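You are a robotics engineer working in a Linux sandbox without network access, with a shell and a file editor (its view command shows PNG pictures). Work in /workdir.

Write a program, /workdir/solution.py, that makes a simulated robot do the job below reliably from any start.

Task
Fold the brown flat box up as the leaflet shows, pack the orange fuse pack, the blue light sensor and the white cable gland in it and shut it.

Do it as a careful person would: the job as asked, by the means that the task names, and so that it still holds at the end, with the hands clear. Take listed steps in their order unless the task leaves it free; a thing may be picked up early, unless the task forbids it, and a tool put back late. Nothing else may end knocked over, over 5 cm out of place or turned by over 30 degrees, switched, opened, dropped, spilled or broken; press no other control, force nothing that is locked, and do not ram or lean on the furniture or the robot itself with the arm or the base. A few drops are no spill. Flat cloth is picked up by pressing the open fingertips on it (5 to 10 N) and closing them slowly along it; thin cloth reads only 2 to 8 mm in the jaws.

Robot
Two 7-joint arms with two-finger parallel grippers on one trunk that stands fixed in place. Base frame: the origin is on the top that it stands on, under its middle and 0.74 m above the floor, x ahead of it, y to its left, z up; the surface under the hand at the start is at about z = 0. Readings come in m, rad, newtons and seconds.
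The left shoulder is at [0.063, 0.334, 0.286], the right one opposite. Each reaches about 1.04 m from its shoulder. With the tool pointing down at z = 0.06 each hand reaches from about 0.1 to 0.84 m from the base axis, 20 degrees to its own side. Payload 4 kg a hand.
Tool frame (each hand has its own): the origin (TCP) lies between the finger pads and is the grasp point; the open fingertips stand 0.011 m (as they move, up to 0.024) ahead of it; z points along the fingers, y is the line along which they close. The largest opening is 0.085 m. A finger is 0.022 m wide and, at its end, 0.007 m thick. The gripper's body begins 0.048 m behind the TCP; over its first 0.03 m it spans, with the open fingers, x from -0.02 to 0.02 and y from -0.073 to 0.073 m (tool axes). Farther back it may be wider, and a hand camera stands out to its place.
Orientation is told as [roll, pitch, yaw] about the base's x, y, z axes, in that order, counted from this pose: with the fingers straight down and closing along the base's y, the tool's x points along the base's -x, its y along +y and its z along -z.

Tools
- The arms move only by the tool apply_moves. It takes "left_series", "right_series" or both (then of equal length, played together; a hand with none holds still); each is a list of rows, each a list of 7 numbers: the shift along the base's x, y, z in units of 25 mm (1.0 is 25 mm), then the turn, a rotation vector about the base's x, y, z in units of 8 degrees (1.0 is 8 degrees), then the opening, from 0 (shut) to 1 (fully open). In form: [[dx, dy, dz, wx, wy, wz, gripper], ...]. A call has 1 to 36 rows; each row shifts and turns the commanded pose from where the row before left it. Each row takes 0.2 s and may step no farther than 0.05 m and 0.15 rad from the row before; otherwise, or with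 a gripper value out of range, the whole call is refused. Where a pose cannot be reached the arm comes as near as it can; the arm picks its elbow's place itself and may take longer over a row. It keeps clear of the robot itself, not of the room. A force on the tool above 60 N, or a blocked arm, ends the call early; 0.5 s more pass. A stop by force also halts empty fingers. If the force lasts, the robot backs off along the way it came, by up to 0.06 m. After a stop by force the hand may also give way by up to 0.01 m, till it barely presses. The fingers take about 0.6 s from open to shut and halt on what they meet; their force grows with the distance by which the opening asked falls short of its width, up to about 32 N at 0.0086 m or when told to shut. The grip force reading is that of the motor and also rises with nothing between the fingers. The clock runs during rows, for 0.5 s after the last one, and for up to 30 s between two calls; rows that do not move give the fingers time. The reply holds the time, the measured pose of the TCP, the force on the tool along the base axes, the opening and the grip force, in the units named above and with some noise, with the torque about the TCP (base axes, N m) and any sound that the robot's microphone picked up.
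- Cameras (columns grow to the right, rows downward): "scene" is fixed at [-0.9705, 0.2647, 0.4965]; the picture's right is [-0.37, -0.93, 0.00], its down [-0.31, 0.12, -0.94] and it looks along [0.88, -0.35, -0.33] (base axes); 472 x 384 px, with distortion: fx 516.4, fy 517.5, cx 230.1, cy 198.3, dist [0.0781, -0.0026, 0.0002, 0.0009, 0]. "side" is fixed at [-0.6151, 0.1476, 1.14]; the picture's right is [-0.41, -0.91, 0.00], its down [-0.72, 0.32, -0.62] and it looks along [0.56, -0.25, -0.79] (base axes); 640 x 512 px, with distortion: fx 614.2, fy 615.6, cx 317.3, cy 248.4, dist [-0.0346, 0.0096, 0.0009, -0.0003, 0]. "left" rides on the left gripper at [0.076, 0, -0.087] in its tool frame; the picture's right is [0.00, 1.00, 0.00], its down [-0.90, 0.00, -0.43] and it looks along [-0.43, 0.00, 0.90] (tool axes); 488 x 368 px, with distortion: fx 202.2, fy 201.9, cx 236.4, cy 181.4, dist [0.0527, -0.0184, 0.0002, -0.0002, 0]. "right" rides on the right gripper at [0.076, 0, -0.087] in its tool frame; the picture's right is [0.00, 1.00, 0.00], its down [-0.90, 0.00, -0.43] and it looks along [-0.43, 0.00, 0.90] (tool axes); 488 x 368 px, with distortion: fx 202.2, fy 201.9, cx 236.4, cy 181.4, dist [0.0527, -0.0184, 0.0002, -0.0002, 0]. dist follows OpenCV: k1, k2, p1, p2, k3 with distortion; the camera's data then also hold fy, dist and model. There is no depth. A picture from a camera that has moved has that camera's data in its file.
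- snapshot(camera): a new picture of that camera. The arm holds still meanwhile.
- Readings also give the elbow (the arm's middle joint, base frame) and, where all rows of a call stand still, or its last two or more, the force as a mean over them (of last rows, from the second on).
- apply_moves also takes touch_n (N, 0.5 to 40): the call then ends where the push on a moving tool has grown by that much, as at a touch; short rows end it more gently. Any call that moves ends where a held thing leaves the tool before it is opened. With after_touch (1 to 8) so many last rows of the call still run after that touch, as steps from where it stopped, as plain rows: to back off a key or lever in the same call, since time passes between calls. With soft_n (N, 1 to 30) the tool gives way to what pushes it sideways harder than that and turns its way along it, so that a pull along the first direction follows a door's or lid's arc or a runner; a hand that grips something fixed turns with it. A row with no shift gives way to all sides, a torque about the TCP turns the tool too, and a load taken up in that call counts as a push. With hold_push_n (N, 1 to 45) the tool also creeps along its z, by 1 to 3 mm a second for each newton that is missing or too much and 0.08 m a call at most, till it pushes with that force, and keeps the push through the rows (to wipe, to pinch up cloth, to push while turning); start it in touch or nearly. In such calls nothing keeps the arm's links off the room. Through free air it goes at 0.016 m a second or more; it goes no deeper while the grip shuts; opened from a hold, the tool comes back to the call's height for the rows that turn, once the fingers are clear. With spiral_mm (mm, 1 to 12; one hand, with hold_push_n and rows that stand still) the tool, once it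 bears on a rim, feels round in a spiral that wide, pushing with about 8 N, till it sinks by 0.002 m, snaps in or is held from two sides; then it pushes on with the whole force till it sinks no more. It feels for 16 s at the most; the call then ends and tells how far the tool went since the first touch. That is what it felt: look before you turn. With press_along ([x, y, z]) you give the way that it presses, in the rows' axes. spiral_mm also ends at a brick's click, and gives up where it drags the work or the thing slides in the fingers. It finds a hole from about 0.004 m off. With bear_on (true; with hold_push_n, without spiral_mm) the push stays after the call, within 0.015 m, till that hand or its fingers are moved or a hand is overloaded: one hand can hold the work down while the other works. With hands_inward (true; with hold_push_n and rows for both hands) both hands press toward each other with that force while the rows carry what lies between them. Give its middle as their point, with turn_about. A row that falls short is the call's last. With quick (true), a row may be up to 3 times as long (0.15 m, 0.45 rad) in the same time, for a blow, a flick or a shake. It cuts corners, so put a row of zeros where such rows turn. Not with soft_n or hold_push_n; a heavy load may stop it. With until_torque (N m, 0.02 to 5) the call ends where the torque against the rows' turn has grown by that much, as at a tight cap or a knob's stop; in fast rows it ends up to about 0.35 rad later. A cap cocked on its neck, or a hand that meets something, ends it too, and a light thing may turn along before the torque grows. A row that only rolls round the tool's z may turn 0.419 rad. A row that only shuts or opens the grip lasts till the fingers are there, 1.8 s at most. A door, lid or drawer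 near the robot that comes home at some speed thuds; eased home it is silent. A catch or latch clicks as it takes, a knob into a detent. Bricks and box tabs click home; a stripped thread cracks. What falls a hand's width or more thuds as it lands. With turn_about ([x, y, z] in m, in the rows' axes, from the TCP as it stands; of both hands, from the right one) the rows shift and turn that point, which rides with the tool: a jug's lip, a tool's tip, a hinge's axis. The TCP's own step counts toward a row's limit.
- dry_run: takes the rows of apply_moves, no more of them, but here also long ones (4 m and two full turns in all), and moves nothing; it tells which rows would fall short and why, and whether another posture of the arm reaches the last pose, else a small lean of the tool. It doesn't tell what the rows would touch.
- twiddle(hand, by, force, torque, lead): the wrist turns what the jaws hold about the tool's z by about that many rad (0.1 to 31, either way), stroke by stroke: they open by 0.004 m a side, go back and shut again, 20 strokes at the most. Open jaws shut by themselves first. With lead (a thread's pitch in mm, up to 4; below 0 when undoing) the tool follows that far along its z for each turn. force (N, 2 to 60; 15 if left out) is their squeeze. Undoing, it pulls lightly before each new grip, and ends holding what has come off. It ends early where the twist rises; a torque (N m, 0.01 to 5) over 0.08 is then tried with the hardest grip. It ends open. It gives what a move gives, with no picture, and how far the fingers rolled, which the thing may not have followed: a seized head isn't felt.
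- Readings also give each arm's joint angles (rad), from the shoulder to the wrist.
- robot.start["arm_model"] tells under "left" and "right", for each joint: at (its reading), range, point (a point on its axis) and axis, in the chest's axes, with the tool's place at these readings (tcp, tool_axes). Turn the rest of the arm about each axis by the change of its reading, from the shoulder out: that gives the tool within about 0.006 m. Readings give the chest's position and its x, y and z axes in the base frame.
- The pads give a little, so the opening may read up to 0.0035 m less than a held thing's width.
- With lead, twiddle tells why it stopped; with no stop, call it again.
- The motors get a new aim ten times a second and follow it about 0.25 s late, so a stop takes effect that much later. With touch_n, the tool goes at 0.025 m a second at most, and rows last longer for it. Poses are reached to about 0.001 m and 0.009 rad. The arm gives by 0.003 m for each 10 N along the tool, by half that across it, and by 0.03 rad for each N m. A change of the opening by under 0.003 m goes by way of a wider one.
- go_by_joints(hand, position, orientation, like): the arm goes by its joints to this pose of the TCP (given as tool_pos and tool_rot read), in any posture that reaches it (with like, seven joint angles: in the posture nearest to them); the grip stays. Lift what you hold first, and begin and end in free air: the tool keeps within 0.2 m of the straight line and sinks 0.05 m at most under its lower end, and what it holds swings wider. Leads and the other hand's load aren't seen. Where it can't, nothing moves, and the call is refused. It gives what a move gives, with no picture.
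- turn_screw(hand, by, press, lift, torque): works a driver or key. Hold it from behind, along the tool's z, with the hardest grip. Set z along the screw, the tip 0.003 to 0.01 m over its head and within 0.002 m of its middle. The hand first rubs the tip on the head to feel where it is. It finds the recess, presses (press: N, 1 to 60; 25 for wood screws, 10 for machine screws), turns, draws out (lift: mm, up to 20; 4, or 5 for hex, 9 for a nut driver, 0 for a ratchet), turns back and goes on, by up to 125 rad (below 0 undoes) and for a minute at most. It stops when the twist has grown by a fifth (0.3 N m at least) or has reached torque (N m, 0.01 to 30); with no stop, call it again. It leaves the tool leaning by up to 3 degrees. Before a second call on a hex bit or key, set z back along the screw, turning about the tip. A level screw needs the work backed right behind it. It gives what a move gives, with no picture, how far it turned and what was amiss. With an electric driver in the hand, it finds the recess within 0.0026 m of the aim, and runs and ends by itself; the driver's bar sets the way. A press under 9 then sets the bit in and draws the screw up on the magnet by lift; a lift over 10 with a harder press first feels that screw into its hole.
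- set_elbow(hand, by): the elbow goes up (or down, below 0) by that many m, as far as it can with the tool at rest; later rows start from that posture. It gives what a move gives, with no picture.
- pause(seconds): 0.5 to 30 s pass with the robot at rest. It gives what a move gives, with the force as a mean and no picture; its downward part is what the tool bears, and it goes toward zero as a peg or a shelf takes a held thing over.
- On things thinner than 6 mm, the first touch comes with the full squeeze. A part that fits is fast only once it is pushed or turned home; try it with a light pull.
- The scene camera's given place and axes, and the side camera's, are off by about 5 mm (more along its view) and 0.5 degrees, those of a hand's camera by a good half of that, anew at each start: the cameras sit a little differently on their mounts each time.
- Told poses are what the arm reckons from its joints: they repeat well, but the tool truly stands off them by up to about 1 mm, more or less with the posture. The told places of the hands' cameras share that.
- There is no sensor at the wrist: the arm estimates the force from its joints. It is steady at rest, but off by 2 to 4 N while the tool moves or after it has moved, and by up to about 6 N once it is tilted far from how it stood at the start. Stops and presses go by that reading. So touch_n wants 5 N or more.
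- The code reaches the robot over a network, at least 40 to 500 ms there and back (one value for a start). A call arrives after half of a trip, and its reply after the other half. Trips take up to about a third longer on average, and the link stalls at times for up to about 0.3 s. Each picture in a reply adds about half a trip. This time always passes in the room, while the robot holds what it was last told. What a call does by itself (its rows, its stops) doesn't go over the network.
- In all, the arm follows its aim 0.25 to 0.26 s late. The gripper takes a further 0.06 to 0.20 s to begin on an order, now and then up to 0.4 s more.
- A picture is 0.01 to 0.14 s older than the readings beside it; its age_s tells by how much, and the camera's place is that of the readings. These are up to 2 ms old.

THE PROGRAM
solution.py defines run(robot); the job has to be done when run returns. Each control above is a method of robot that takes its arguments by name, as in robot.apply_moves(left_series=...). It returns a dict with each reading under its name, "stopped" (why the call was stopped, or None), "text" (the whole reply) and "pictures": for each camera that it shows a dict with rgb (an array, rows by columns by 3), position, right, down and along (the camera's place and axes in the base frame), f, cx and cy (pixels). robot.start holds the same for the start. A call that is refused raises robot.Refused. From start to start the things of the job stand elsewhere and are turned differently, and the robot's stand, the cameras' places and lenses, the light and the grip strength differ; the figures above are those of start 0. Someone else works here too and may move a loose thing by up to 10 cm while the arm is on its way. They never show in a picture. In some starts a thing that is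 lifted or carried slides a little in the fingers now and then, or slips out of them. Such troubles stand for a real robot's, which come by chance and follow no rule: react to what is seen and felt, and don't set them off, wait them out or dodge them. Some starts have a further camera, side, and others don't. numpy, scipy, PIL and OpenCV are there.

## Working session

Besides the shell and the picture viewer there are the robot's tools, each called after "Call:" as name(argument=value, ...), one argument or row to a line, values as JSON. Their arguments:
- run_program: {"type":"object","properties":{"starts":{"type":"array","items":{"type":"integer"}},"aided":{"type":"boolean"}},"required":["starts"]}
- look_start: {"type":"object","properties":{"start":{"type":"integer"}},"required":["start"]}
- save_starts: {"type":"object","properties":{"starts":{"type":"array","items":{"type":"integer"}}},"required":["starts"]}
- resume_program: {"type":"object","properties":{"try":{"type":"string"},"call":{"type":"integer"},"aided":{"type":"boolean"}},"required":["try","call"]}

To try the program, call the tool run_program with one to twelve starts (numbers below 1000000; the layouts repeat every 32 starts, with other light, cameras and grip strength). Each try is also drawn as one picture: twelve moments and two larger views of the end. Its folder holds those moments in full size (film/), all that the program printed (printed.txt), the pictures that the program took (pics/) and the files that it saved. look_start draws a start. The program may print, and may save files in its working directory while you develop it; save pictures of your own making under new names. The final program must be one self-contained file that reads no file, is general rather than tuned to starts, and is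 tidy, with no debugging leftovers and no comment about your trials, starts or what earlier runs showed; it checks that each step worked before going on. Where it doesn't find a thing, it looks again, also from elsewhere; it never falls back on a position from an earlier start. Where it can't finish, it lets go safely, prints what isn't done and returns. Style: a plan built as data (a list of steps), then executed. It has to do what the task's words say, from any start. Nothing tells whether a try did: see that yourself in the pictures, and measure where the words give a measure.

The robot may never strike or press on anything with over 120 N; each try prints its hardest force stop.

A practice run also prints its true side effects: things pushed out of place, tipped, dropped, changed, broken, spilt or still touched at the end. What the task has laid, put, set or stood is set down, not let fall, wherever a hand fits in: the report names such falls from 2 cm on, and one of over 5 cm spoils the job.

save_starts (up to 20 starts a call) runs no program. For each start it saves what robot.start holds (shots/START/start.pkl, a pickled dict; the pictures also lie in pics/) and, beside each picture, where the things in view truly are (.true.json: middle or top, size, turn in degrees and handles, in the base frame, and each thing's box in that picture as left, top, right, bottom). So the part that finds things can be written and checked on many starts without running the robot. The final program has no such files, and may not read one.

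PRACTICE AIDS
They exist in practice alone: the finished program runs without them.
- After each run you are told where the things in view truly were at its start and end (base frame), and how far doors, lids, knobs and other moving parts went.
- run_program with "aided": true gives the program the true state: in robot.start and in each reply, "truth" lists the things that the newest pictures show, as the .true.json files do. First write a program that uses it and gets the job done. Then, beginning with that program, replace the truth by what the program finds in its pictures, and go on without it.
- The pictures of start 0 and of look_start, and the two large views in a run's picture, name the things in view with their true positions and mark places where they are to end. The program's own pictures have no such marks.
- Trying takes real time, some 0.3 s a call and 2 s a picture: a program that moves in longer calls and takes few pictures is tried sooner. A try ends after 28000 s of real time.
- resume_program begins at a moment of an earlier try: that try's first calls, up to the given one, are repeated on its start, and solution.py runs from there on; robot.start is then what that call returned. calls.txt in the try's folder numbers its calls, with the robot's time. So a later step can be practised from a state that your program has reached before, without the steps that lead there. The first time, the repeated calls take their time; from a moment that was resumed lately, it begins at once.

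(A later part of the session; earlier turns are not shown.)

```bash
cd /workdir && cat src/7_steps.py
```

```text
# ---------------------------------------------------------------- ways of holding the hand

HOVER = 115
GRIP_HEIGHT = 4.5
SWAYS = (0, -12, 12, -25, 25)


def standing(*states):
    """Points of the card that is off the bench in any of these states."""
    points = np.vstack([card_points(angles) for angles in states])
    return points[points[:, 2] > 8]


def planar(root, out, camera, sway):
    """Poses in the upright plane along a level direction: how far out, how high, the outward tilt, the opening.

    With the camera in that plane, the point meant is on the fingertips' inward edge; else it is their middle.
    """
    upright, edge = turn(out, sway) @ facing(camera), -11 * (camera @ out) * X
    rise = abs(sin(sway)) * (7 if edge.any() else 11)

    def pose(r, z, tilt=0, opening=0):
        return tip_at(root + out * r + Z * (z + rise), lean(out, tilt) @ upright, opening, edge)

    return pose


def in_plane(root, out, cameras, sways=SWAYS, offsets=(0,)):
    return [Style(planar(root + offset * np.cross(Z, out), out, camera, sway), abs(sway) / 150 + abs(offset) / 300)
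            for camera in cameras for sway in sways for offset in offsets]


def span(inner, outer):
    """Plane coordinates that put the two open fingertips at two points of the plane."""
    (r0, z0), (r1, z1) = inner, outer
    return (r0 + r1) / 2, (z0 + z1) / 2, np.degrees(np.arctan2(z0 - z1, r1 - r0)), np.hypot(r1 - r0, z1 - z0)


def outer_tip(r, z, tilt, opening):
    """Plane coordinates that put the outer one of the open fingertips at a point."""
    return r - opening / 2 * cos(tilt), z + opening / 2 * sin(tilt), tilt, opening


def pressing(spot, spread, tilts):
    """Styles that set the shut fingertips on the card near a spot, the hand leaning any way."""
    def style(azimuth, tilt, roll):
        away = spin(azimuth) @ X
        axes = lean(away, tilt) @ facing(spin(azimuth + roll) @ X)
        point = spot + spread * away + Z * (CARD + np.abs(axes[2, :2]) @ (11, 7))
        return Style(lambda z, shift=ORIGIN: tip_at(point + Z * z + shift, axes), tilt / 250 + 0.03 * bool(roll))

    return [style(*option) for option in grid(np.arange(0, 360, 30), tilts, (0, 90, 180, 270))
            if option[1] or not option[2]]


@cache
def holding(y, spread_x, spread_y, *states):
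    """The role of holding the box down near a point of its middle line."""
    return Role(pressing(y * Y, np.array([spread_x, spread_y, 0]), (15, 27, 38)), [(HOVER,), (50,), (0,)],
                standing(*[dict(state) for state in states]), touching=0)


def hold_down(holder, newtons):
    holder.go((70,), speed=20)
    holder.feel((14,))
    holder.tare()
    holder.go((-2,), speed=5)
    holder.press(newtons)


def let_go(holder):
    holder.go((4,), speed=8)
    holder.go(holder.hover, speed=25)


# ---------------------------------------------------------------- moving the things

def lifting(part, ends, card):
    """The role of taking a part from one place to another; a height of None is just clear of the card."""
    width = part.size[1]

    def style(side, tilt, half_turn, bow):
        axes = lean(X, tilt) @ facing(side * X)
        twist = wrap(ends[1][2] - ends[0][2] + half_turn)

        def place(share):
            across = unit(np.cross(Z, ends[1] - ends[0]))
            return (between(ends[0], ends[1] + Z * (half_turn - twist), share) + share * twist * Z
                    + bow * sin(180 * share) * across)

        def pose(share, z, opening):
            if z is None:
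                near = [place(s)[:2] for s in np.clip(share + np.linspace(-1, 1, 7) / 6, 0, 1)]
                z = 18 + card[cdist(card[:, :2], near).min(1) < 62, 2].max(initial=16)
            return tip_at(Z * (z + 11 * abs(sin(tilt))), axes, width)._replace(opening=opening).at(place(share))

        return Style(pose, abs(tilt) / 100 + abs(bow) / 800 + abs(twist) / 1200)

    keys = [(0, HOVER, width + 24), (0, GRIP_HEIGHT, width + 24), *[(share, None, 0) for share in np.linspace(0, 1, 7)],
            (1, GRIP_HEIGHT + CARD, width + 14), (1, HOVER, width + 14)]
    options = grid((1, -1), (0, -15, 15, -30, 30), (0, 180), (0, -130, 130))
    return Role([style(*option) for option in options], keys, card[card[:, 2] > 8])


def holds(hand):
    return hand.arms.pose(hand.hand).opening > 10


def hold_fast(hand, path, speed):
    """Moves a hand that has to have something in its fingers before and after."""
    if holds(hand):
        hand.go(*path, speed=speed)
    if not holds(hand):
        raise Trouble("the fingers are empty")


def set_down(hand, share, level):
    """Sets what a lifting hand holds down on a level at one end of its way, and draws the hand clear."""
    low = GRIP_HEIGHT + level + 0.5
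    hold_fast(hand, [(share, None, 0), (share, low + 14, 0)], 10)
    hold_fast(hand, [(share, low, 0)], 4)
    hand.arms.carrying, opening = False, hand.arms.pose(hand.hand).opening + 14
    hand.go((share, low, opening))
    hand.go((share, 30, opening), speed=8)
    hand.go((share, HOVER, opening), speed=20)


def handles(job):
    """The walls that stand to be gripped, each with its outward direction and its distance from the middle."""
    walls = {"left side": (-X, 96.5), "right side": (X, 96.5), "front wall": (-Y, 78)}
    return {name: wall for name, wall in walls.items() if job.angles.get(name, 0) > 70}


def sliding(job, target):
    """The role that slides the box to a place: by a wall that stands, or with a fingertip on the flat blank."""
    goal = np.r_[to_local(job.place, target * [1, 1, 0])[:2], wrap(target[2] - job.place[2])]
    if not handles(job):
        stroke = unit(goal * [1, 1, 0]) * min(170, norm(goal[:2]) / 0.55)
        styles = [style for y in (0, 205) for style in pressing(y * Y - stroke / 4, 0, (0, 20, 35))]
        return Role(styles, [(HOVER,), (0,), (0, stroke / 2), (0, stroke), (HOVER, stroke)])

    def carried(style, slant):
        def pose(z, opening, share):
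            grip = style.pose(z * sin(slant), z * cos(slant), slant)
            return grip._replace(opening=opening).at(between(ORIGIN, goal, share))

        return Style(pose, style.cost)

    styles = [carried(style, 90 - job.angles[name]) for name, (out, r) in handles(job).items()
              for style in in_plane(out * r, out, (np.cross(Z, out), np.cross(out, Z)))]
    return Role(styles, [(HOVER, 36, 0), (22, 36, 0), (22, 0, 1 / 3), (22, 0, 2 / 3), (22, 30, 1), (HOVER, 30, 1)])


def drag_blank(job, target):
    """The flat blank follows a pressed fingertip about half the way, so it takes several strokes."""
    for _ in range(10):
        if norm((target - job.place)[:2]) < 15:
            return
        target = np.r_[target[:2], job.place[2]]
        role = sliding(job, target)
        finger, = job.begin([role], between(job.place, target, np.linspace(0, 1, 6)[:, None]))
        stroke = spin(job.place[2]) @ role.keys[-1][1]
        hold_down(finger, 10)
        job.arms.move({finger.hand: [job.arms.aim[finger.hand].shifted(stroke)]}, 9)
        finger.go((20, role.keys[-1][1]), role.keys[-1], speed=20)
        job.place = job.place + 0.55 * stroke
        if not job.glance([finger.hand]):
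            job.find_box()


def carry_box(job, target):
    start = job.place
    hand, = job.begin([sliding(job, target)], between(start, target, np.linspace(0, 1, 7)[:, None]))
    hand.go((70, 36, 0), speed=20)
    hand.feel((22, 36, 0))
    hand.go((22, 0, 0))
    hand.go(*[(22, 0, share) for share in np.linspace(0, 1, 9)[1:]], speed=14)
    hand.go((22, 30, 1))
    hand.go((HOVER, 30, 1), speed=15)
    job.place = job.place + target - start
    if not job.glance([hand.hand]):
        job.find_box()


# ---------------------------------------------------------------- folding

SIDES_UP = {"left side": 87, "right side": 87}
EARS_IN = {**SIDES_UP, **{f"{side} {end} ear": 84 for side in SIDES for end in ENDS}}
TRAY = {name: 90 for name in [*EARS_IN, "front wall", "wall top", "inner wall"]}
WINGS_UP = {**TRAY, "left wing": 96, "right wing": 96}
LID_READY = {**WINGS_UP, "flap": 60, "back wall": 37}


def frozen(angles):
    return tuple(angles.items())


def bear_on_edges(fingers, edges, newtons):
    """Sets fingertips on the bench outside edges of the card and pushes in with a force; gives how deep each aims."""
    start = max(edges) + 8
    together(fingers, [[(start, 70)]] * len(fingers), 20)
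    together(fingers, [[(start, 6)]] * len(fingers), **FEELING)
    for finger in fingers:
        finger.tare()
    outward = [finger.way((0, 0), (1, 0)) for finger in fingers]
    depths = np.full(len(fingers), 0.45 * newtons)
    together(fingers, [[(start, -2), (r, -2)] for r in edges - depths], 5)
    for _ in range(4):
        force = np.mean([finger.force() @ out for finger, out in zip(fingers, outward)])
        if force > 0.9 * newtons or depths.max() >= MOST_GIVE:
            break
        gives = np.array([max(3, finger.give() @ out) for finger, out in zip(fingers, outward)])
        depths = np.minimum(depths + gives * (newtons / max(force, 0.4 * newtons) - 1), MOST_GIVE)
        together(fingers, [[(r, -2)] for r in edges - depths], 4)
    return depths


def on_arc(width, depth, angle, newtons):
    """Where a fingertip aims that lifts a panel's edge to an angle and keeps pushing along the panel."""
    slant = max(0, angle - 10)
    return width * cos(angle) - depth * cos(slant), width * sin(angle) - 2 - 0.42 * newtons * sin(slant)


def prise_up(fingers, flat, width, newtons):
    """Starts flat panels folding by pushing on their edges and lifting, then gets the fingers under them.

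    A finger whose panel is up already only braces the box at that panel's foot.
    """
    if any(flat):
        depths = bear_on_edges(fingers, np.where(flat, width, CARD / 2), newtons)
        together(fingers, [[on_arc(width, depth, angle, newtons) if lies else (CARD / 2 - depth * (1 - angle / 40), -2)
                            for angle in range(5, 41, 5)] for lies, depth in zip(flat, depths)], 3)
        fingers[0].arms.pause(2)
        together(fingers, [[(width - 8, 27), (width + 9, 30)]] * len(fingers), 8)
    together(fingers, [[(width + 9, 30), (width + 9, 1), (width - 7, 1)]] * len(fingers), 8)


def crease(finger, width, angle, seconds):
    """Pushes a started panel upright and on to an angle, and holds it there for the crease to set."""
    rising = [(width * cos(a) - 7, 1 + width * (sin(a) - sin(15)) - max(0, a - 45) / 5.5) for a in (25, 35, 45, 60, 75, 90)]
    beyond = [((19 + a / 10) * cos(a), CARD / 2 + (19 + a / 10) * sin(a)) for a in (*range(120, angle - 5, 21), angle)]
    finger.go(*rising, *beyond, speed=6)
    finger.arms.pause(seconds)
    finger.go(*beyond[-2::-1], (-3, 31), (14, 30), speed=10)


@cache
def edge_roles(hinge, y, width, state):
    keys = [(width + 8, HOVER), (width + 8, -2), (-3, 2), (-30, 15), (20, HOVER)]
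    return tuple(Role(in_plane(np.array([sx * hinge, y, 0]), sx * X, (X, -X)), keys, standing(dict(state)))
                 for sx in SIDES.values())


def fold_pair(job, roles, panel, width, newtons, angle):
    """Folds two opposite panels up; the hands push against each other, so the blank stays where it is."""
    fingers = job.begin(roles)
    prise_up(fingers, [f"{side} {panel}" not in job.angles for side in SIDES], width, newtons)
    first, second = fingers
    crease(first, width, angle, 5)
    first.go((14, 2), (-3, 2), speed=10)
    crease(second, width, angle, 5)
    together(fingers, [[(25, 30), (25, HOVER)]] * 2, 20)


@cache
def ear_roles(side, end):
    """One hand holds the floor down; the other's fingertip circles the ear's hinge, then nudges the side upright."""
    sx, sy = SIDES[side], ENDS[end]

    def circling(axes, radius, climb, cost):
        def pose(angle, z=0, off_side=None):
            if off_side is not None:
                return tip_at((sx * (98 + np.abs(axes[0, :2]) @ (11, 7) + off_side), sy * 64, z), axes)
            r, height = radius - 6 * climb * np.clip(angle / 90, 0, 1), 14 + 22 * climb * np.clip(angle / 55, 0, 1)
            return tip_at((sx * (97 - r * sin(angle)), sy * (78 + r * cos(angle)), max(z, height)), axes)

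        return Style(pose, cost)

    styles = [circling(lean(sx * X, 6) @ lean(sy * Y, tilt) @ facing(camera), 42, 0, abs(tilt - 20) / 150)
              for tilt in (5, 14, 24, 34) for camera in (X, -X)]
    styles += [circling(lean(sx * X, 18) @ lean(-sy * Y, 27) @ facing(camera), 52, 1, 0.25) for camera in (Y, -Y)]
    others = [name for name in PANELS if name != f"{side} {end} ear"]
    card = np.vstack([card_points(state, others) for state in (SIDES_UP, EARS_IN)])
    return (holding(0, 35, 30, frozen(SIDES_UP), frozen(EARS_IN)),
            Role(styles, [(-50, HOVER), (-50,), (40,), (130,), (0, 36, 0), (0, HOVER, 15)], card[card[:, 2] > 8]))


def fold_ear(job, roles):
    holder, finger = job.begin(roles)
    hold_down(holder, 16)
    finger.go((-50, 70), speed=20)
    finger.feel((-50,))
    finger.go(*[(angle,) for angle in (-20, 0, 25, 45, 70, 90, 105, 120, 130)], speed=8)
    job.arms.pause(5)
    finger.go((100,), (70,), (35, 36), (0, 36), (-50, 36), (0, 36, 18), speed=18)
    finger.go((0, 36, -4), (0, 36, -4), (0, 36, -4), speed=6)
    finger.go((0, 36, 15), (0, HOVER, 15), speed=20)
    let_go(holder)


def inner_face(wall, bend, r):
    """In the front plane, the point r along the inner wall's outside; it is bent so far against the front wall."""
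    angles = wall + np.array([0, min(90, bend * (0.6 - max(0, bend - 120) / 600)), bend])
    lengths = np.array([51, 6.8, r])
    return 81.6 + lengths @ cos(angles) + 1.5 * sin(angles[2]), 1.5 + lengths @ sin(angles) - 1.5 * cos(angles[2])


LIFT = [(101 * cos(a) - 51, 101 * sin(a) - 6.5) for a in (12, 20, 30, 45, 60, 75, 90, 104)]
CURL = [(r - 132.6, z) for r, z in ((112, 88), (112, 70), (76, 71), (64, 64), (61, 54), (61, 46))]
FLATTEN = [(r - 132.6, z) for r, z in ((58, 64), (41, 64), (41, 46))]
RAISE = [outer_tip(81.6 + 44 * cos(a) + 1.5 * sin(a), 1.5 + 44 * sin(a) - 1.5 * cos(a), 35, OPEN)
         for a in (40, 55, 70, 80, 86)]
CATCH = [outer_tip(85, 46, 45, OPEN), outer_tip(82, 47, 45, 46)]
ROLL = [span(inner_face(90, bend, r), (81, z)) for bend, r, z in
        ((80, 39, 42), (95, 40, 38), (110, 41, 32), (125, 42, 24), (140, 42, 16))]


@cache
def front_roles(across):
    """One hand holds the floor down while the other works on the front wall, its fingers across or along it."""
    if across:
        keys = [outer_tip(128, HOVER, 35, OPEN), outer_tip(128, 24, 35, OPEN), *CATCH, ROLL[1],
                (78, 7, 0, 30), (78, HOVER, 0, 30)]
        worker = Role(in_plane(ORIGIN, -Y, (X, -X), (0, -10, 10, -20, 20)), keys)
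    else:
        keys = [(64, HOVER), (64, -2), LIFT[3], LIFT[-1], FLATTEN[-1], (0, HOVER)]
        worker = Role(in_plane(-132.6 * Y, -Y, (Y, -Y)), keys, standing(EARS_IN))
    return holding(25, 25, 15, frozen(EARS_IN)), worker


def curl_front(job, roles):
    """Raises the front wall, then creases the wall top by pushing so near it that the inner wall stays straight."""
    holder, finger = job.begin(roles)
    hold_down(holder, 30)
    prise_up([finger], [not {"front wall", "wall top"} & set(job.angles)], 55.9, 19)
    finger.go(*LIFT, speed=5)
    job.arms.pause(2)
    finger.go(*CURL, speed=4)
    job.arms.pause(2)
    finger.go(*FLATTEN, speed=5)
    finger.press(16)
    job.arms.pause(5)
    finger.go(FLATTEN[1], (-50, 100), (0, HOVER), speed=10)
    let_go(holder)


def lock_front(job, roles):
    """The outer finger raises the front wall, the inner one rolls the inner wall down; a press sets the tabs."""
    holder, hand = job.begin(roles)
    hold_down(holder, 27)
    hand.feel(outer_tip(128, 24, 35, OPEN))
    hand.go(*RAISE, CATCH[0])
    hand.tare()
    for coordinates in (CATCH[1], *ROLL):
        hand.go(coordinates)
        if norm(hand.force()) > 42 or job.arms.pose(hand.hand).opening > coordinates[3] + 9:
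            raise Trouble("the inner wall jams")
    for r, opening in ((81, 36), (81, 28), (81, 20), (81, 12), (79, 0), (81.5, 6.5)):
        hand.go(outer_tip(r, 7, 0, opening))
    hand.go(outer_tip(81.5, -4, 0, 6.5), speed=3)
    job.arms.pause(1)
    hand.go((78, 7, 0, 28))
    hand.go((78, 72, 0, 28), speed=15)
    hand.go((78, 72))
    hand.tare()
    hand.go((78, 50), speed=5)
    hand.press(32)
    job.arms.pause(1)
    hand.go((78, 60), (78, HOVER), speed=15)
    let_go(holder)


@cache
def flap_roles():
    keys = [(52, HOVER), (52, -2), (-16, 28), (30, HOVER)]
    return (holding(200, 15, 15, frozen(WINGS_UP)),
            Role(in_plane(285.2 * Y, Y, (Y, -Y), offsets=(0, -30, 30)), keys, standing(WINGS_UP)))


def fold_flap(job, roles):
    """The flap is left well short of square: its spring is what keeps the lid shut."""
    holder, finger = job.begin(roles)
    hold_down(holder, 32)
    prise_up([finger], ["flap" not in job.angles], 43.8, 19)
    crease(finger, 43.8, 122, 4)
    finger.go((30, HOVER), speed=20)
    let_go(holder)


@cache
def back_wall_roles():
    """A grip on the front wall that tips the tray over the back wall's crease, drawing it forward as it goes."""
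    hinge = np.array([0, 81.6, CARD / 2])

    def tipping(style, draw):
        def pose(z, opening, angle=0, lift=0):
            grip, R = style.pose(0, z), turn(X, -angle)
            return Pose(hinge + R @ (grip.point - hinge) - Y * draw * min(1, angle / 40) + Z * lift, R @ grip.axes, opening)

        return Style(pose, style.cost)

    styles = [tipping(style, draw) for style in in_plane(-78 * Y, -Y, (X, -X), SWAYS + (-35, 35)) for draw in (0, 75, 150)]
    return Role(styles, [(HOVER, 28), (14, 28), (14, 0, 20), (14, 0, 40), (14, 0, 66), (14, 0, 92)]),


def fold_back_wall(job, roles):
    hand, = job.begin(roles)
    hand.go((70, 28), speed=20)
    hand.feel((14, 28))
    hand.go((14, 0))
    angles = (5, 10, 15, 20, 30, 40, 50, 60, 70, 80, 92)
    hand.go(*[(14, 0, angle, -2) for angle in angles], speed=18)
    job.arms.pause(5)
    hand.go(*[(14, 0, angle, 1) for angle in angles[-2::-1]], (14, 0), speed=22)
    hand.go((14, 28))
    hand.go((HOVER, 28), speed=15)


# ---------------------------------------------------------------- packing and shutting

def packing_roles(job, name):
    """What packing asks of the box's place: a hand that can pick the part up has to reach the part's slot."""
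    slot = np.array(PARTS[name].slot, float)
    role = lifting(PARTS[name], [slot, slot], card_points(LID_READY))
    pick = lifting(PARTS[name], [job.parts[name]] * 2, np.zeros((0, 3)))
    role.hands = [hand for hand in HANDS if job.room.rough_ease(pick, hand, ORIGIN[None]).max() > 0.1]
    return role,


def pack(job, _, name):
    """Sets a part down in its slot, and looks whether it lies in the box."""
    slot = np.array(PARTS[name].slot, float)
    hand = job.shift_part(name, lambda: to_world(job.place, slot[None] * [1, 1, 0])[0] + Z * (job.place[2] + slot[2]), True)
    if not job.note_parts([job.view(hand)], [name], 40):
        job.find_again(name)


def on_lid(angle, r):
    """In the back plane, the point r along the lid's outside when it stands so far open."""
    return 81.6 - r * cos(angle) + 1.5 * sin(angle), 52.5 + r * sin(angle) + 1.5 * cos(angle)


SWING = [(81.6 + r * cos(a), r * sin(a) - 3, 25) for a, r in ((40, 192), (48, 190), (60, 185), (75, 180), (90, 175),
                                                              (100, 172), (108, 168), (116, 163), (124, 157), (132, 151))]


@cache
def shutting_roles():
    rear = [(290, 215, 25), (290, 100, 25), SWING[2], SWING[-1], span(on_lid(30, 62), (84, 38)),
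            span(on_lid(-6, 62), (84, 28)), span(on_lid(40, 62), (110, 70))]
    front = [(125, HOVER, 30, OPEN), (84, 38, 30, OPEN), (125, 110, 40, OPEN), (58, 75, 40, OPEN)]
    return (Role(in_plane(ORIGIN, Y, (X, -X)), rear), Role(in_plane(ORIGIN, -Y, (-Y,), (0, -8, 8)), front))


def shut_lid(job, roles):
    """The rear hand swings the lid over and presses it home; the front one stops the box, then tucks the flap in."""
    rear, front = job.begin(roles)
    front.feel((100, 38, 30, OPEN))
    front.go((84, 38, 30, OPEN))
    rear.go((290, 100, 25), (255, 105, 25), *SWING, speed=12)
    near, far = np.array(on_lid(30, 62)), np.array(on_lid(30, 110))
    rear.go(span(far, far + (4, -3)), span(far, far + (57, -40)), span(near, near + (62, -42)), span(near, (84, 38)), speed=8)
    front.go((125, 50, 40, OPEN), (125, 110, 40, OPEN), speed=20)
    rear.go(span(on_lid(22, 62), (84, 36)), speed=8)
    front.go(*[(r, z, 40, OPEN) for r, z in ((88, 100), (76, 90), (68, 80), (58, 75))], speed=8)
    together([rear, front], [[span(on_lid(angle, 62), (84, z)) for angle, z in ((16, 34), (10, 32), (4, 30))],
                             [(r, z, 40, OPEN) for r, z in ((59, 74), (66, 70), (72, 67))]], 4)
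    front.go((100, 80, 40, OPEN), speed=8)
    rear.go(span(on_lid(-6, 62), (84, 28)), speed=6)
    job.arms.pause(3)
    rear.go(span(on_lid(3, 62), (88, 32)), span(on_lid(40, 62), (110, 70)), span((30, 170), (100, 140)), speed=10)
    front.go((140, HOVER + 20, 40, OPEN), speed=20)
```

```bash
cd /workdir && cat src/8_plan.py; cat seg; cat probe.py; cat solution.py
```

```text
# ---------------------------------------------------------------- the plan

ATTEMPTS = 5


class Step(NamedTuple):
    """What to do and the hands' roles in it; it either folds hinges to (least, usual, most) degrees or packs a part."""
    name: str
    roles: Callable
    act: Callable
    folds: dict = {}
    clicks: int = 0
    part: str = ""

    def demand(self, job):
        return self.roles(job), {name: angles[1] for name, angles in self.folds.items()}

    def done(self, job):
        return job.lies_in_box(self.part) if self.part else job.check(self.folds) and job.arms.clicks >= self.clicks


PLAN = [
    Step("fold the sides up", lambda job: edge_roles(96.5, 0, 51.5, ()),
         partial(fold_pair, panel="side", width=51.5, newtons=27, angle=166),
         {"left side": (74, 87, 115), "right side": (74, 87, 115)}),
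    *[Step(f"turn the {side} {end} ear in", lambda job, key=(side, end): ear_roles(*key), fold_ear,
           {f"{side} {end} ear": (66, 84, 120)}) for end in ("back", "front") for side in SIDES],
    Step("crease the front wall", lambda job: front_roles(False), curl_front,
         {"front wall": (38, 52, 80), "wall top": (42, 62, 130)}),
    Step("roll the inner wall in and lock its tabs", lambda job: front_roles(True), lock_front,
         {"front wall": (76, 90, 110), "wall top": (50, 90, 130), "inner wall": (50, 90, 130)}, clicks=1),
    Step("fold the lid's wings", lambda job: edge_roles(92.2, 215, 43.8, frozen(TRAY)),
         partial(fold_pair, panel="wing", width=43.8, newtons=25, angle=168),
         {"left wing": (82, 98, 135), "right wing": (82, 98, 135)}),
    Step("fold the lid's flap", lambda job: flap_roles(), fold_flap, {"flap": (44, 60, 115)}),
    Step("fold the back wall up", lambda job: back_wall_roles(), fold_back_wall, {"back wall": (24, 37, 90)}),
    *[Step(f"pack the {name}", partial(packing_roles, name=name), partial(pack, name=name), part=name) for name in PARTS],
    Step("shut the lid", lambda job: shutting_roles(), shut_lid, {"back wall": (78, 89, 105), "lid": (85, 93, 110)}),
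]


def carry_out(job, steps):
    """Does the first of the steps and checks it, in several attempts if need be; tells whether it worked."""
    step = steps[0]
    job.room.dead_ends.clear()
    for attempt in range(ATTEMPTS):
        try:
            try:
                demands = [coming.demand(job) for coming in steps[:6]]
                job.settle(demands, move_anyway=attempt >= 2)
                step.act(job, demands[0][0])
            except Trouble as trouble:
                print(f"{step.name}: {trouble}")
                job.arms.withdraw()
            if step.done(job):
                return True
            print(f"{step.name}: not yet as it should be")
        except Trouble as trouble:
            print(f"{step.name}, while checking: {trouble}")
            job.arms.withdraw()
    return False


def run(robot):
    job, steps = Job(robot), list(PLAN)
    try:
        job.survey()
        while steps and carry_out(job, steps):
            print("done:", steps.pop(0).name)
    except Trouble as trouble:
        print(trouble)
    job.arms.withdraw()
    if steps:
        print("not done:", "; ".join(step.name for step in steps))
#!/bin/bash
# seg RUN STEP [maxlines]: log of one step
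awk -v k="== $2 " 'index($0,"== ")==1{p=(index($0,k)==1)} p' /workdir/runs/$1/log.txt | grep -v snaps | sed 's/apply //; s/  */ /g; s/\. / /g; s/\.\]/]/g' | cut -c1-${4:-230} | head -${3:-60}
import sys; sys.path.insert(0,'/workdir')
from devjob import *
class P:
    def __init__(s,robot,hand,role,at):
        s.r=robot; s.A=Arms(robot); s.h=hand
        s.T={}; s.look('scene'); s.look(hand)
        s.place=pl(s.T['box']); now=s.A.pose(hand)
        s.style=min(role.styles,key=lambda st:norm(rotvec(st.pose(*at).at(s.place).axes@now.axes.T)))
        s.A.aim={**s.A.aim,hand:s.style.pose(*at).at(s.place)}; s.show('start')
    def look(s,cam):
        o=s.r.snapshot(camera=cam); s.note(o)
    def note(s,o):
        t=o.get('truth') or []; t=t.get('things',t) if isinstance(t,dict) else t
        for x in t: n=x['name'].replace('brown flat box','').strip(); s.T[ALIAS.get(n,n)]=x
    def show(s,tag):
        s.note(s.A.readings); p=s.A.pose(s.h)
        print(tag,to_local(s.place,tip_of(p)),'w%.1f g%.1f'%(p.opening,s.A.readings[s.h+'_grip_force']),'F',(spin(-s.place[2])@s.A.force(s.h)).round(),
            {SHORT[n]:round(s.T[n]['now']) for n in ('front wall','wall top','inner wall','left front ear','right front ear','left side','right side') if n in s.T and 'now' in s.T[n]},'click'*s.A.readings['text'].count('click'),'LEFT' if s.A.readings['stopped'] else '')
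    def go(s,*path,speed=6,pic=False):
        s.A.move({s.h:[s.style.pose(*c).at(s.place) for c in path]},speed)
        if pic: s.look(s.h)
        s.show(np.round(path[-1],1))
import sys; sys.path.insert(0,'/workdir')
from probe import *
def run(robot):
    p=P(robot,'right',front_roles(True)[1],ROLL[0])
    for c in ROLL[1:3]: p.go(c,pic=True)
```

```bash
cd /workdir && ls runs | tail -8; for d in runs/060* runs/061*; do echo $d; cut -c1-200 $d/printed.txt | head -50; done; ./seg 057_start7 6 40 200
```

```text
057_start7
057_start8
058_start1
058_start2
059_start1
060_start2
061_start1
062_start1
runs/060_start2
[47.7] pushed 0.0
[46.5] pushed 1.4
[45.5] pushed 0.7
[49.5] pushed 249.6
[44.5] pushed 0.0
[43] pushed 0.0
[40] pushed 0.0
[46, 44] pushed 0.0
[44, 40] pushed 0.0
[47.6, 47.2, 46.8, 46.4] pushed 0.0
[48, 48, 40, 40] pushed 0.0
[47.9, 40] pushed 0.0
[40, 39.9] pushed 0.0
[40, 38.5] pushed 0.0
runs/061_start1
start [  3.7 -58.5  54. ] w49.7 g3.7 F [-1. -5. -1.] {'fw': 91, 'wt': 52, 'iw': 29, 'lfe': 98, 'rfe': 98, 'ls': 85, 'rs': 84}  
[59.7 53.6 28.7 48.6] [  3.6 -56.5  46.3] w49.1 g6.0 F [ -3. -12.  -1.] {'fw': 91, 'wt': 54, 'iw': 43, 'lfe': 102, 'rfe': 101, 'ls': 84, 'rs': 84}  
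[58.5 46.1 19.8 47.9] [  3.7 -56.2  43.1] w50.0 g8.2 F [ -2. -13.   4.] {'fw': 91, 'wt': 45, 'iw': 61, 'lfe': 100, 'rfe': 99, 'ls': 85, 'rs': 84}  
[58.7 37.3 13.4 45.9] [  3.5 -58.4  38.2] w48.9 g8.3 F [-5. -9. 11.] {'fw': 91, 'wt': 47, 'iw': 70, 'lfe': 97, 'rfe': 97, 'ls': 86, 'rs': 86}  
== 6 roll the inner wall in and lock its tabs call 199 t514 wall 881
 bring ease 1.00 box [579 -90 49] [('l', 14, 0.15, 'z', [-0.53, -0.31, -0.79], 'x', [0.7, 0.4, -0.6]), ('r', 5, 0.03, 'z', [0.0, 0.57, -0.82], 'x', [-1.0, 0.0, 0.0])]
 #200 t519 go_by l[ 22 34.8 123.5] w0 F[-1 -1 0]
 #201 t524 go_by r[ 1.3 -83.8 128.6] w0 F[1 0 2]
 #202 t526 r[ 1.2 -91.1 139.4] w85 F[1 0 2]
 fit True n263 sh0.90 d0.5 moved [-0.3 -0.1 -0.1] err [-1.5 1.8 -0 ]
 #205 t529 l[ 22.2 34.6 124.3] w0 F[-2 -0 1] r[ 0.3 -90.5 139.5] w85 F[1 0 2]
 #206 t531 l[22.3 34.9 80.5] w0 F[-2 -1 1]
 #207 t534 l[21.9 34.7 23.2] w0 F[-1 -0 -0]
 #208 t536 l[22.1 34.2 9.2] w0 F[-1 0 3]
 #209 t537 l[21.6 34.7 8.9] w0 F[ 2 3 11]
 #210 t539 l[21.7 34.1 9 ] w0 F[ 4 8 26] Y=-477
 #211 t540 l[21.7 34 9.2] w0 F[-2 -1 22]
 #212 t542 l[21.7 34 9 ] w0 F[ 0 3 29]
 #213 t546 (lF[ 1 3 28]) r[ 0.6 -88.9 48.5] w85 F[ 1 -1 2]
 #214 t550 (lF[ 0 3 28]) r[ 1.2 -51.4 76.9] w85 F[ 0 -4 2] fw=90 lfe=90 rfe=92
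 #215 t551 (lF[ 2 3 28]) r[ 1.9 -64.5 63.5] w47 F[-0 -6 0] lfe=94 rfe=94
 #216 t554 (lF[ 1 3 27]) r[ 2.8 -59.2 54.1] w50 F[ 1 -8 -0] rfe=92
 #217 t555 (lF[ 1 3 28]) r[ 3.2 -58.4 47.3] w49 F[ 1 -7 1] wt=61 iw=30 lfe=91
 #218 t557 r[ 3.3 -62.9 43.6] w44 F[ 3 -2 4] !! stopped in row 2 (right hand): the held thing left the tool; the commanded pose is now the measured one fw=87 wt=69 iw=34 lfe=89 rfe=89 X=345 Y=-475
 #219 t559 l[20.8 31.8 9 ] w0 F[ 1 4 28] r[ 2.9 -59 38.1] w46 F[ 3 -3 2] fw=90 wt=72 rfe=94
 #220 t561 (lF[ 0 5 29]) r[ 2.7 -60.3 29 ] w45 F[ 2 -1 4] wt=82 iw=38 rfe=92
 #221 t563 r[ 2.9 -66.3 22.5] w38 F[1 1 5] !! stopped in row 2 (right hand): the held thing left the tool; the commanded pose is now the measured one fw=88 wt=92 iw=43 rs=89 rfe=90
 #222 t565 l[21.3 30.4 8.9] w0 F[ 1 3 29] r[ 3.5 -66.1 20.6] w36 F[-0 -1 6] wt=89 iw=50
 #223 t566 (lF[ 0 3 29]) r[ 3.2 -65.3 8.1] w36 F[ 1 -1 5] fw=89 wt=96
 #224 t568 (lF[ 0 3 29]) r[ 3.5 -70.1 7.6] w27 F[-1 -4 2] iw=62
 #225 t570 (lF[ 0 3 29]) r[ 3.5 -71.6 8 ] w24 F[-0 1 4] wt=91 iw=71
 #226 t571 (lF[-1 3 28]) r[ 3.4 -74 8.3] w19 F[-2 4 10] wt=79 iw=89
 #227 t573 (lF[-1 3 28]) r[ 3 -78.4 8.3] w10 F[-1 2 6] wt=72 iw=108
 #228 t575 (lF[-0 3 28]) r[ 3 -78.4 8.3] w10 F[-1 2 5]
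 #229 t576 (lF[-0 2 28]) r[ 3.3 -78.2 3.5] w10 F[-1 3 19] !! heard: click, click wt=80 iw=100
 #230 t578 pause (lF[-0 2 28]) (rF[-1 3 18])
 #231 t580 (lF[-0 2 28]) r[ 3.1 -77.2 6.2] w28 F[-1 -0 0]
 #232 t582 (lF[-0 1 28]) r[ 3.3 -77.3 71.6] w28 F[-0 0 0]
 #233 t583 (lF[-0 1 28]) r[ 3.3 -77.2 71.3] w0 F[-1 1 0]
 #234 t585 (lF[-0 1 28]) r[ 3.2 -77.2 54.3] w0 F[-1 4 12] iw=98
 #235 t586 (lF[-0 1 28]) r[ 3.1 -76.9 53.6] w0 F[-2 6 27] wt=86 iw=93
 #236 t588 (lF[-1 1 28]) r[ 3.1 -76.9 53.3] w0 F[ 0 4 29] wt=89 iw=90
 #237 t589 (lF[-0 1 28]) r[ 3.2 -76.9 53.2] w0 F[-1 3 30]
 #238 t591 pause (lF[-1 1 28]) (rF[-1 3 30]) wt=91 iw=88
```

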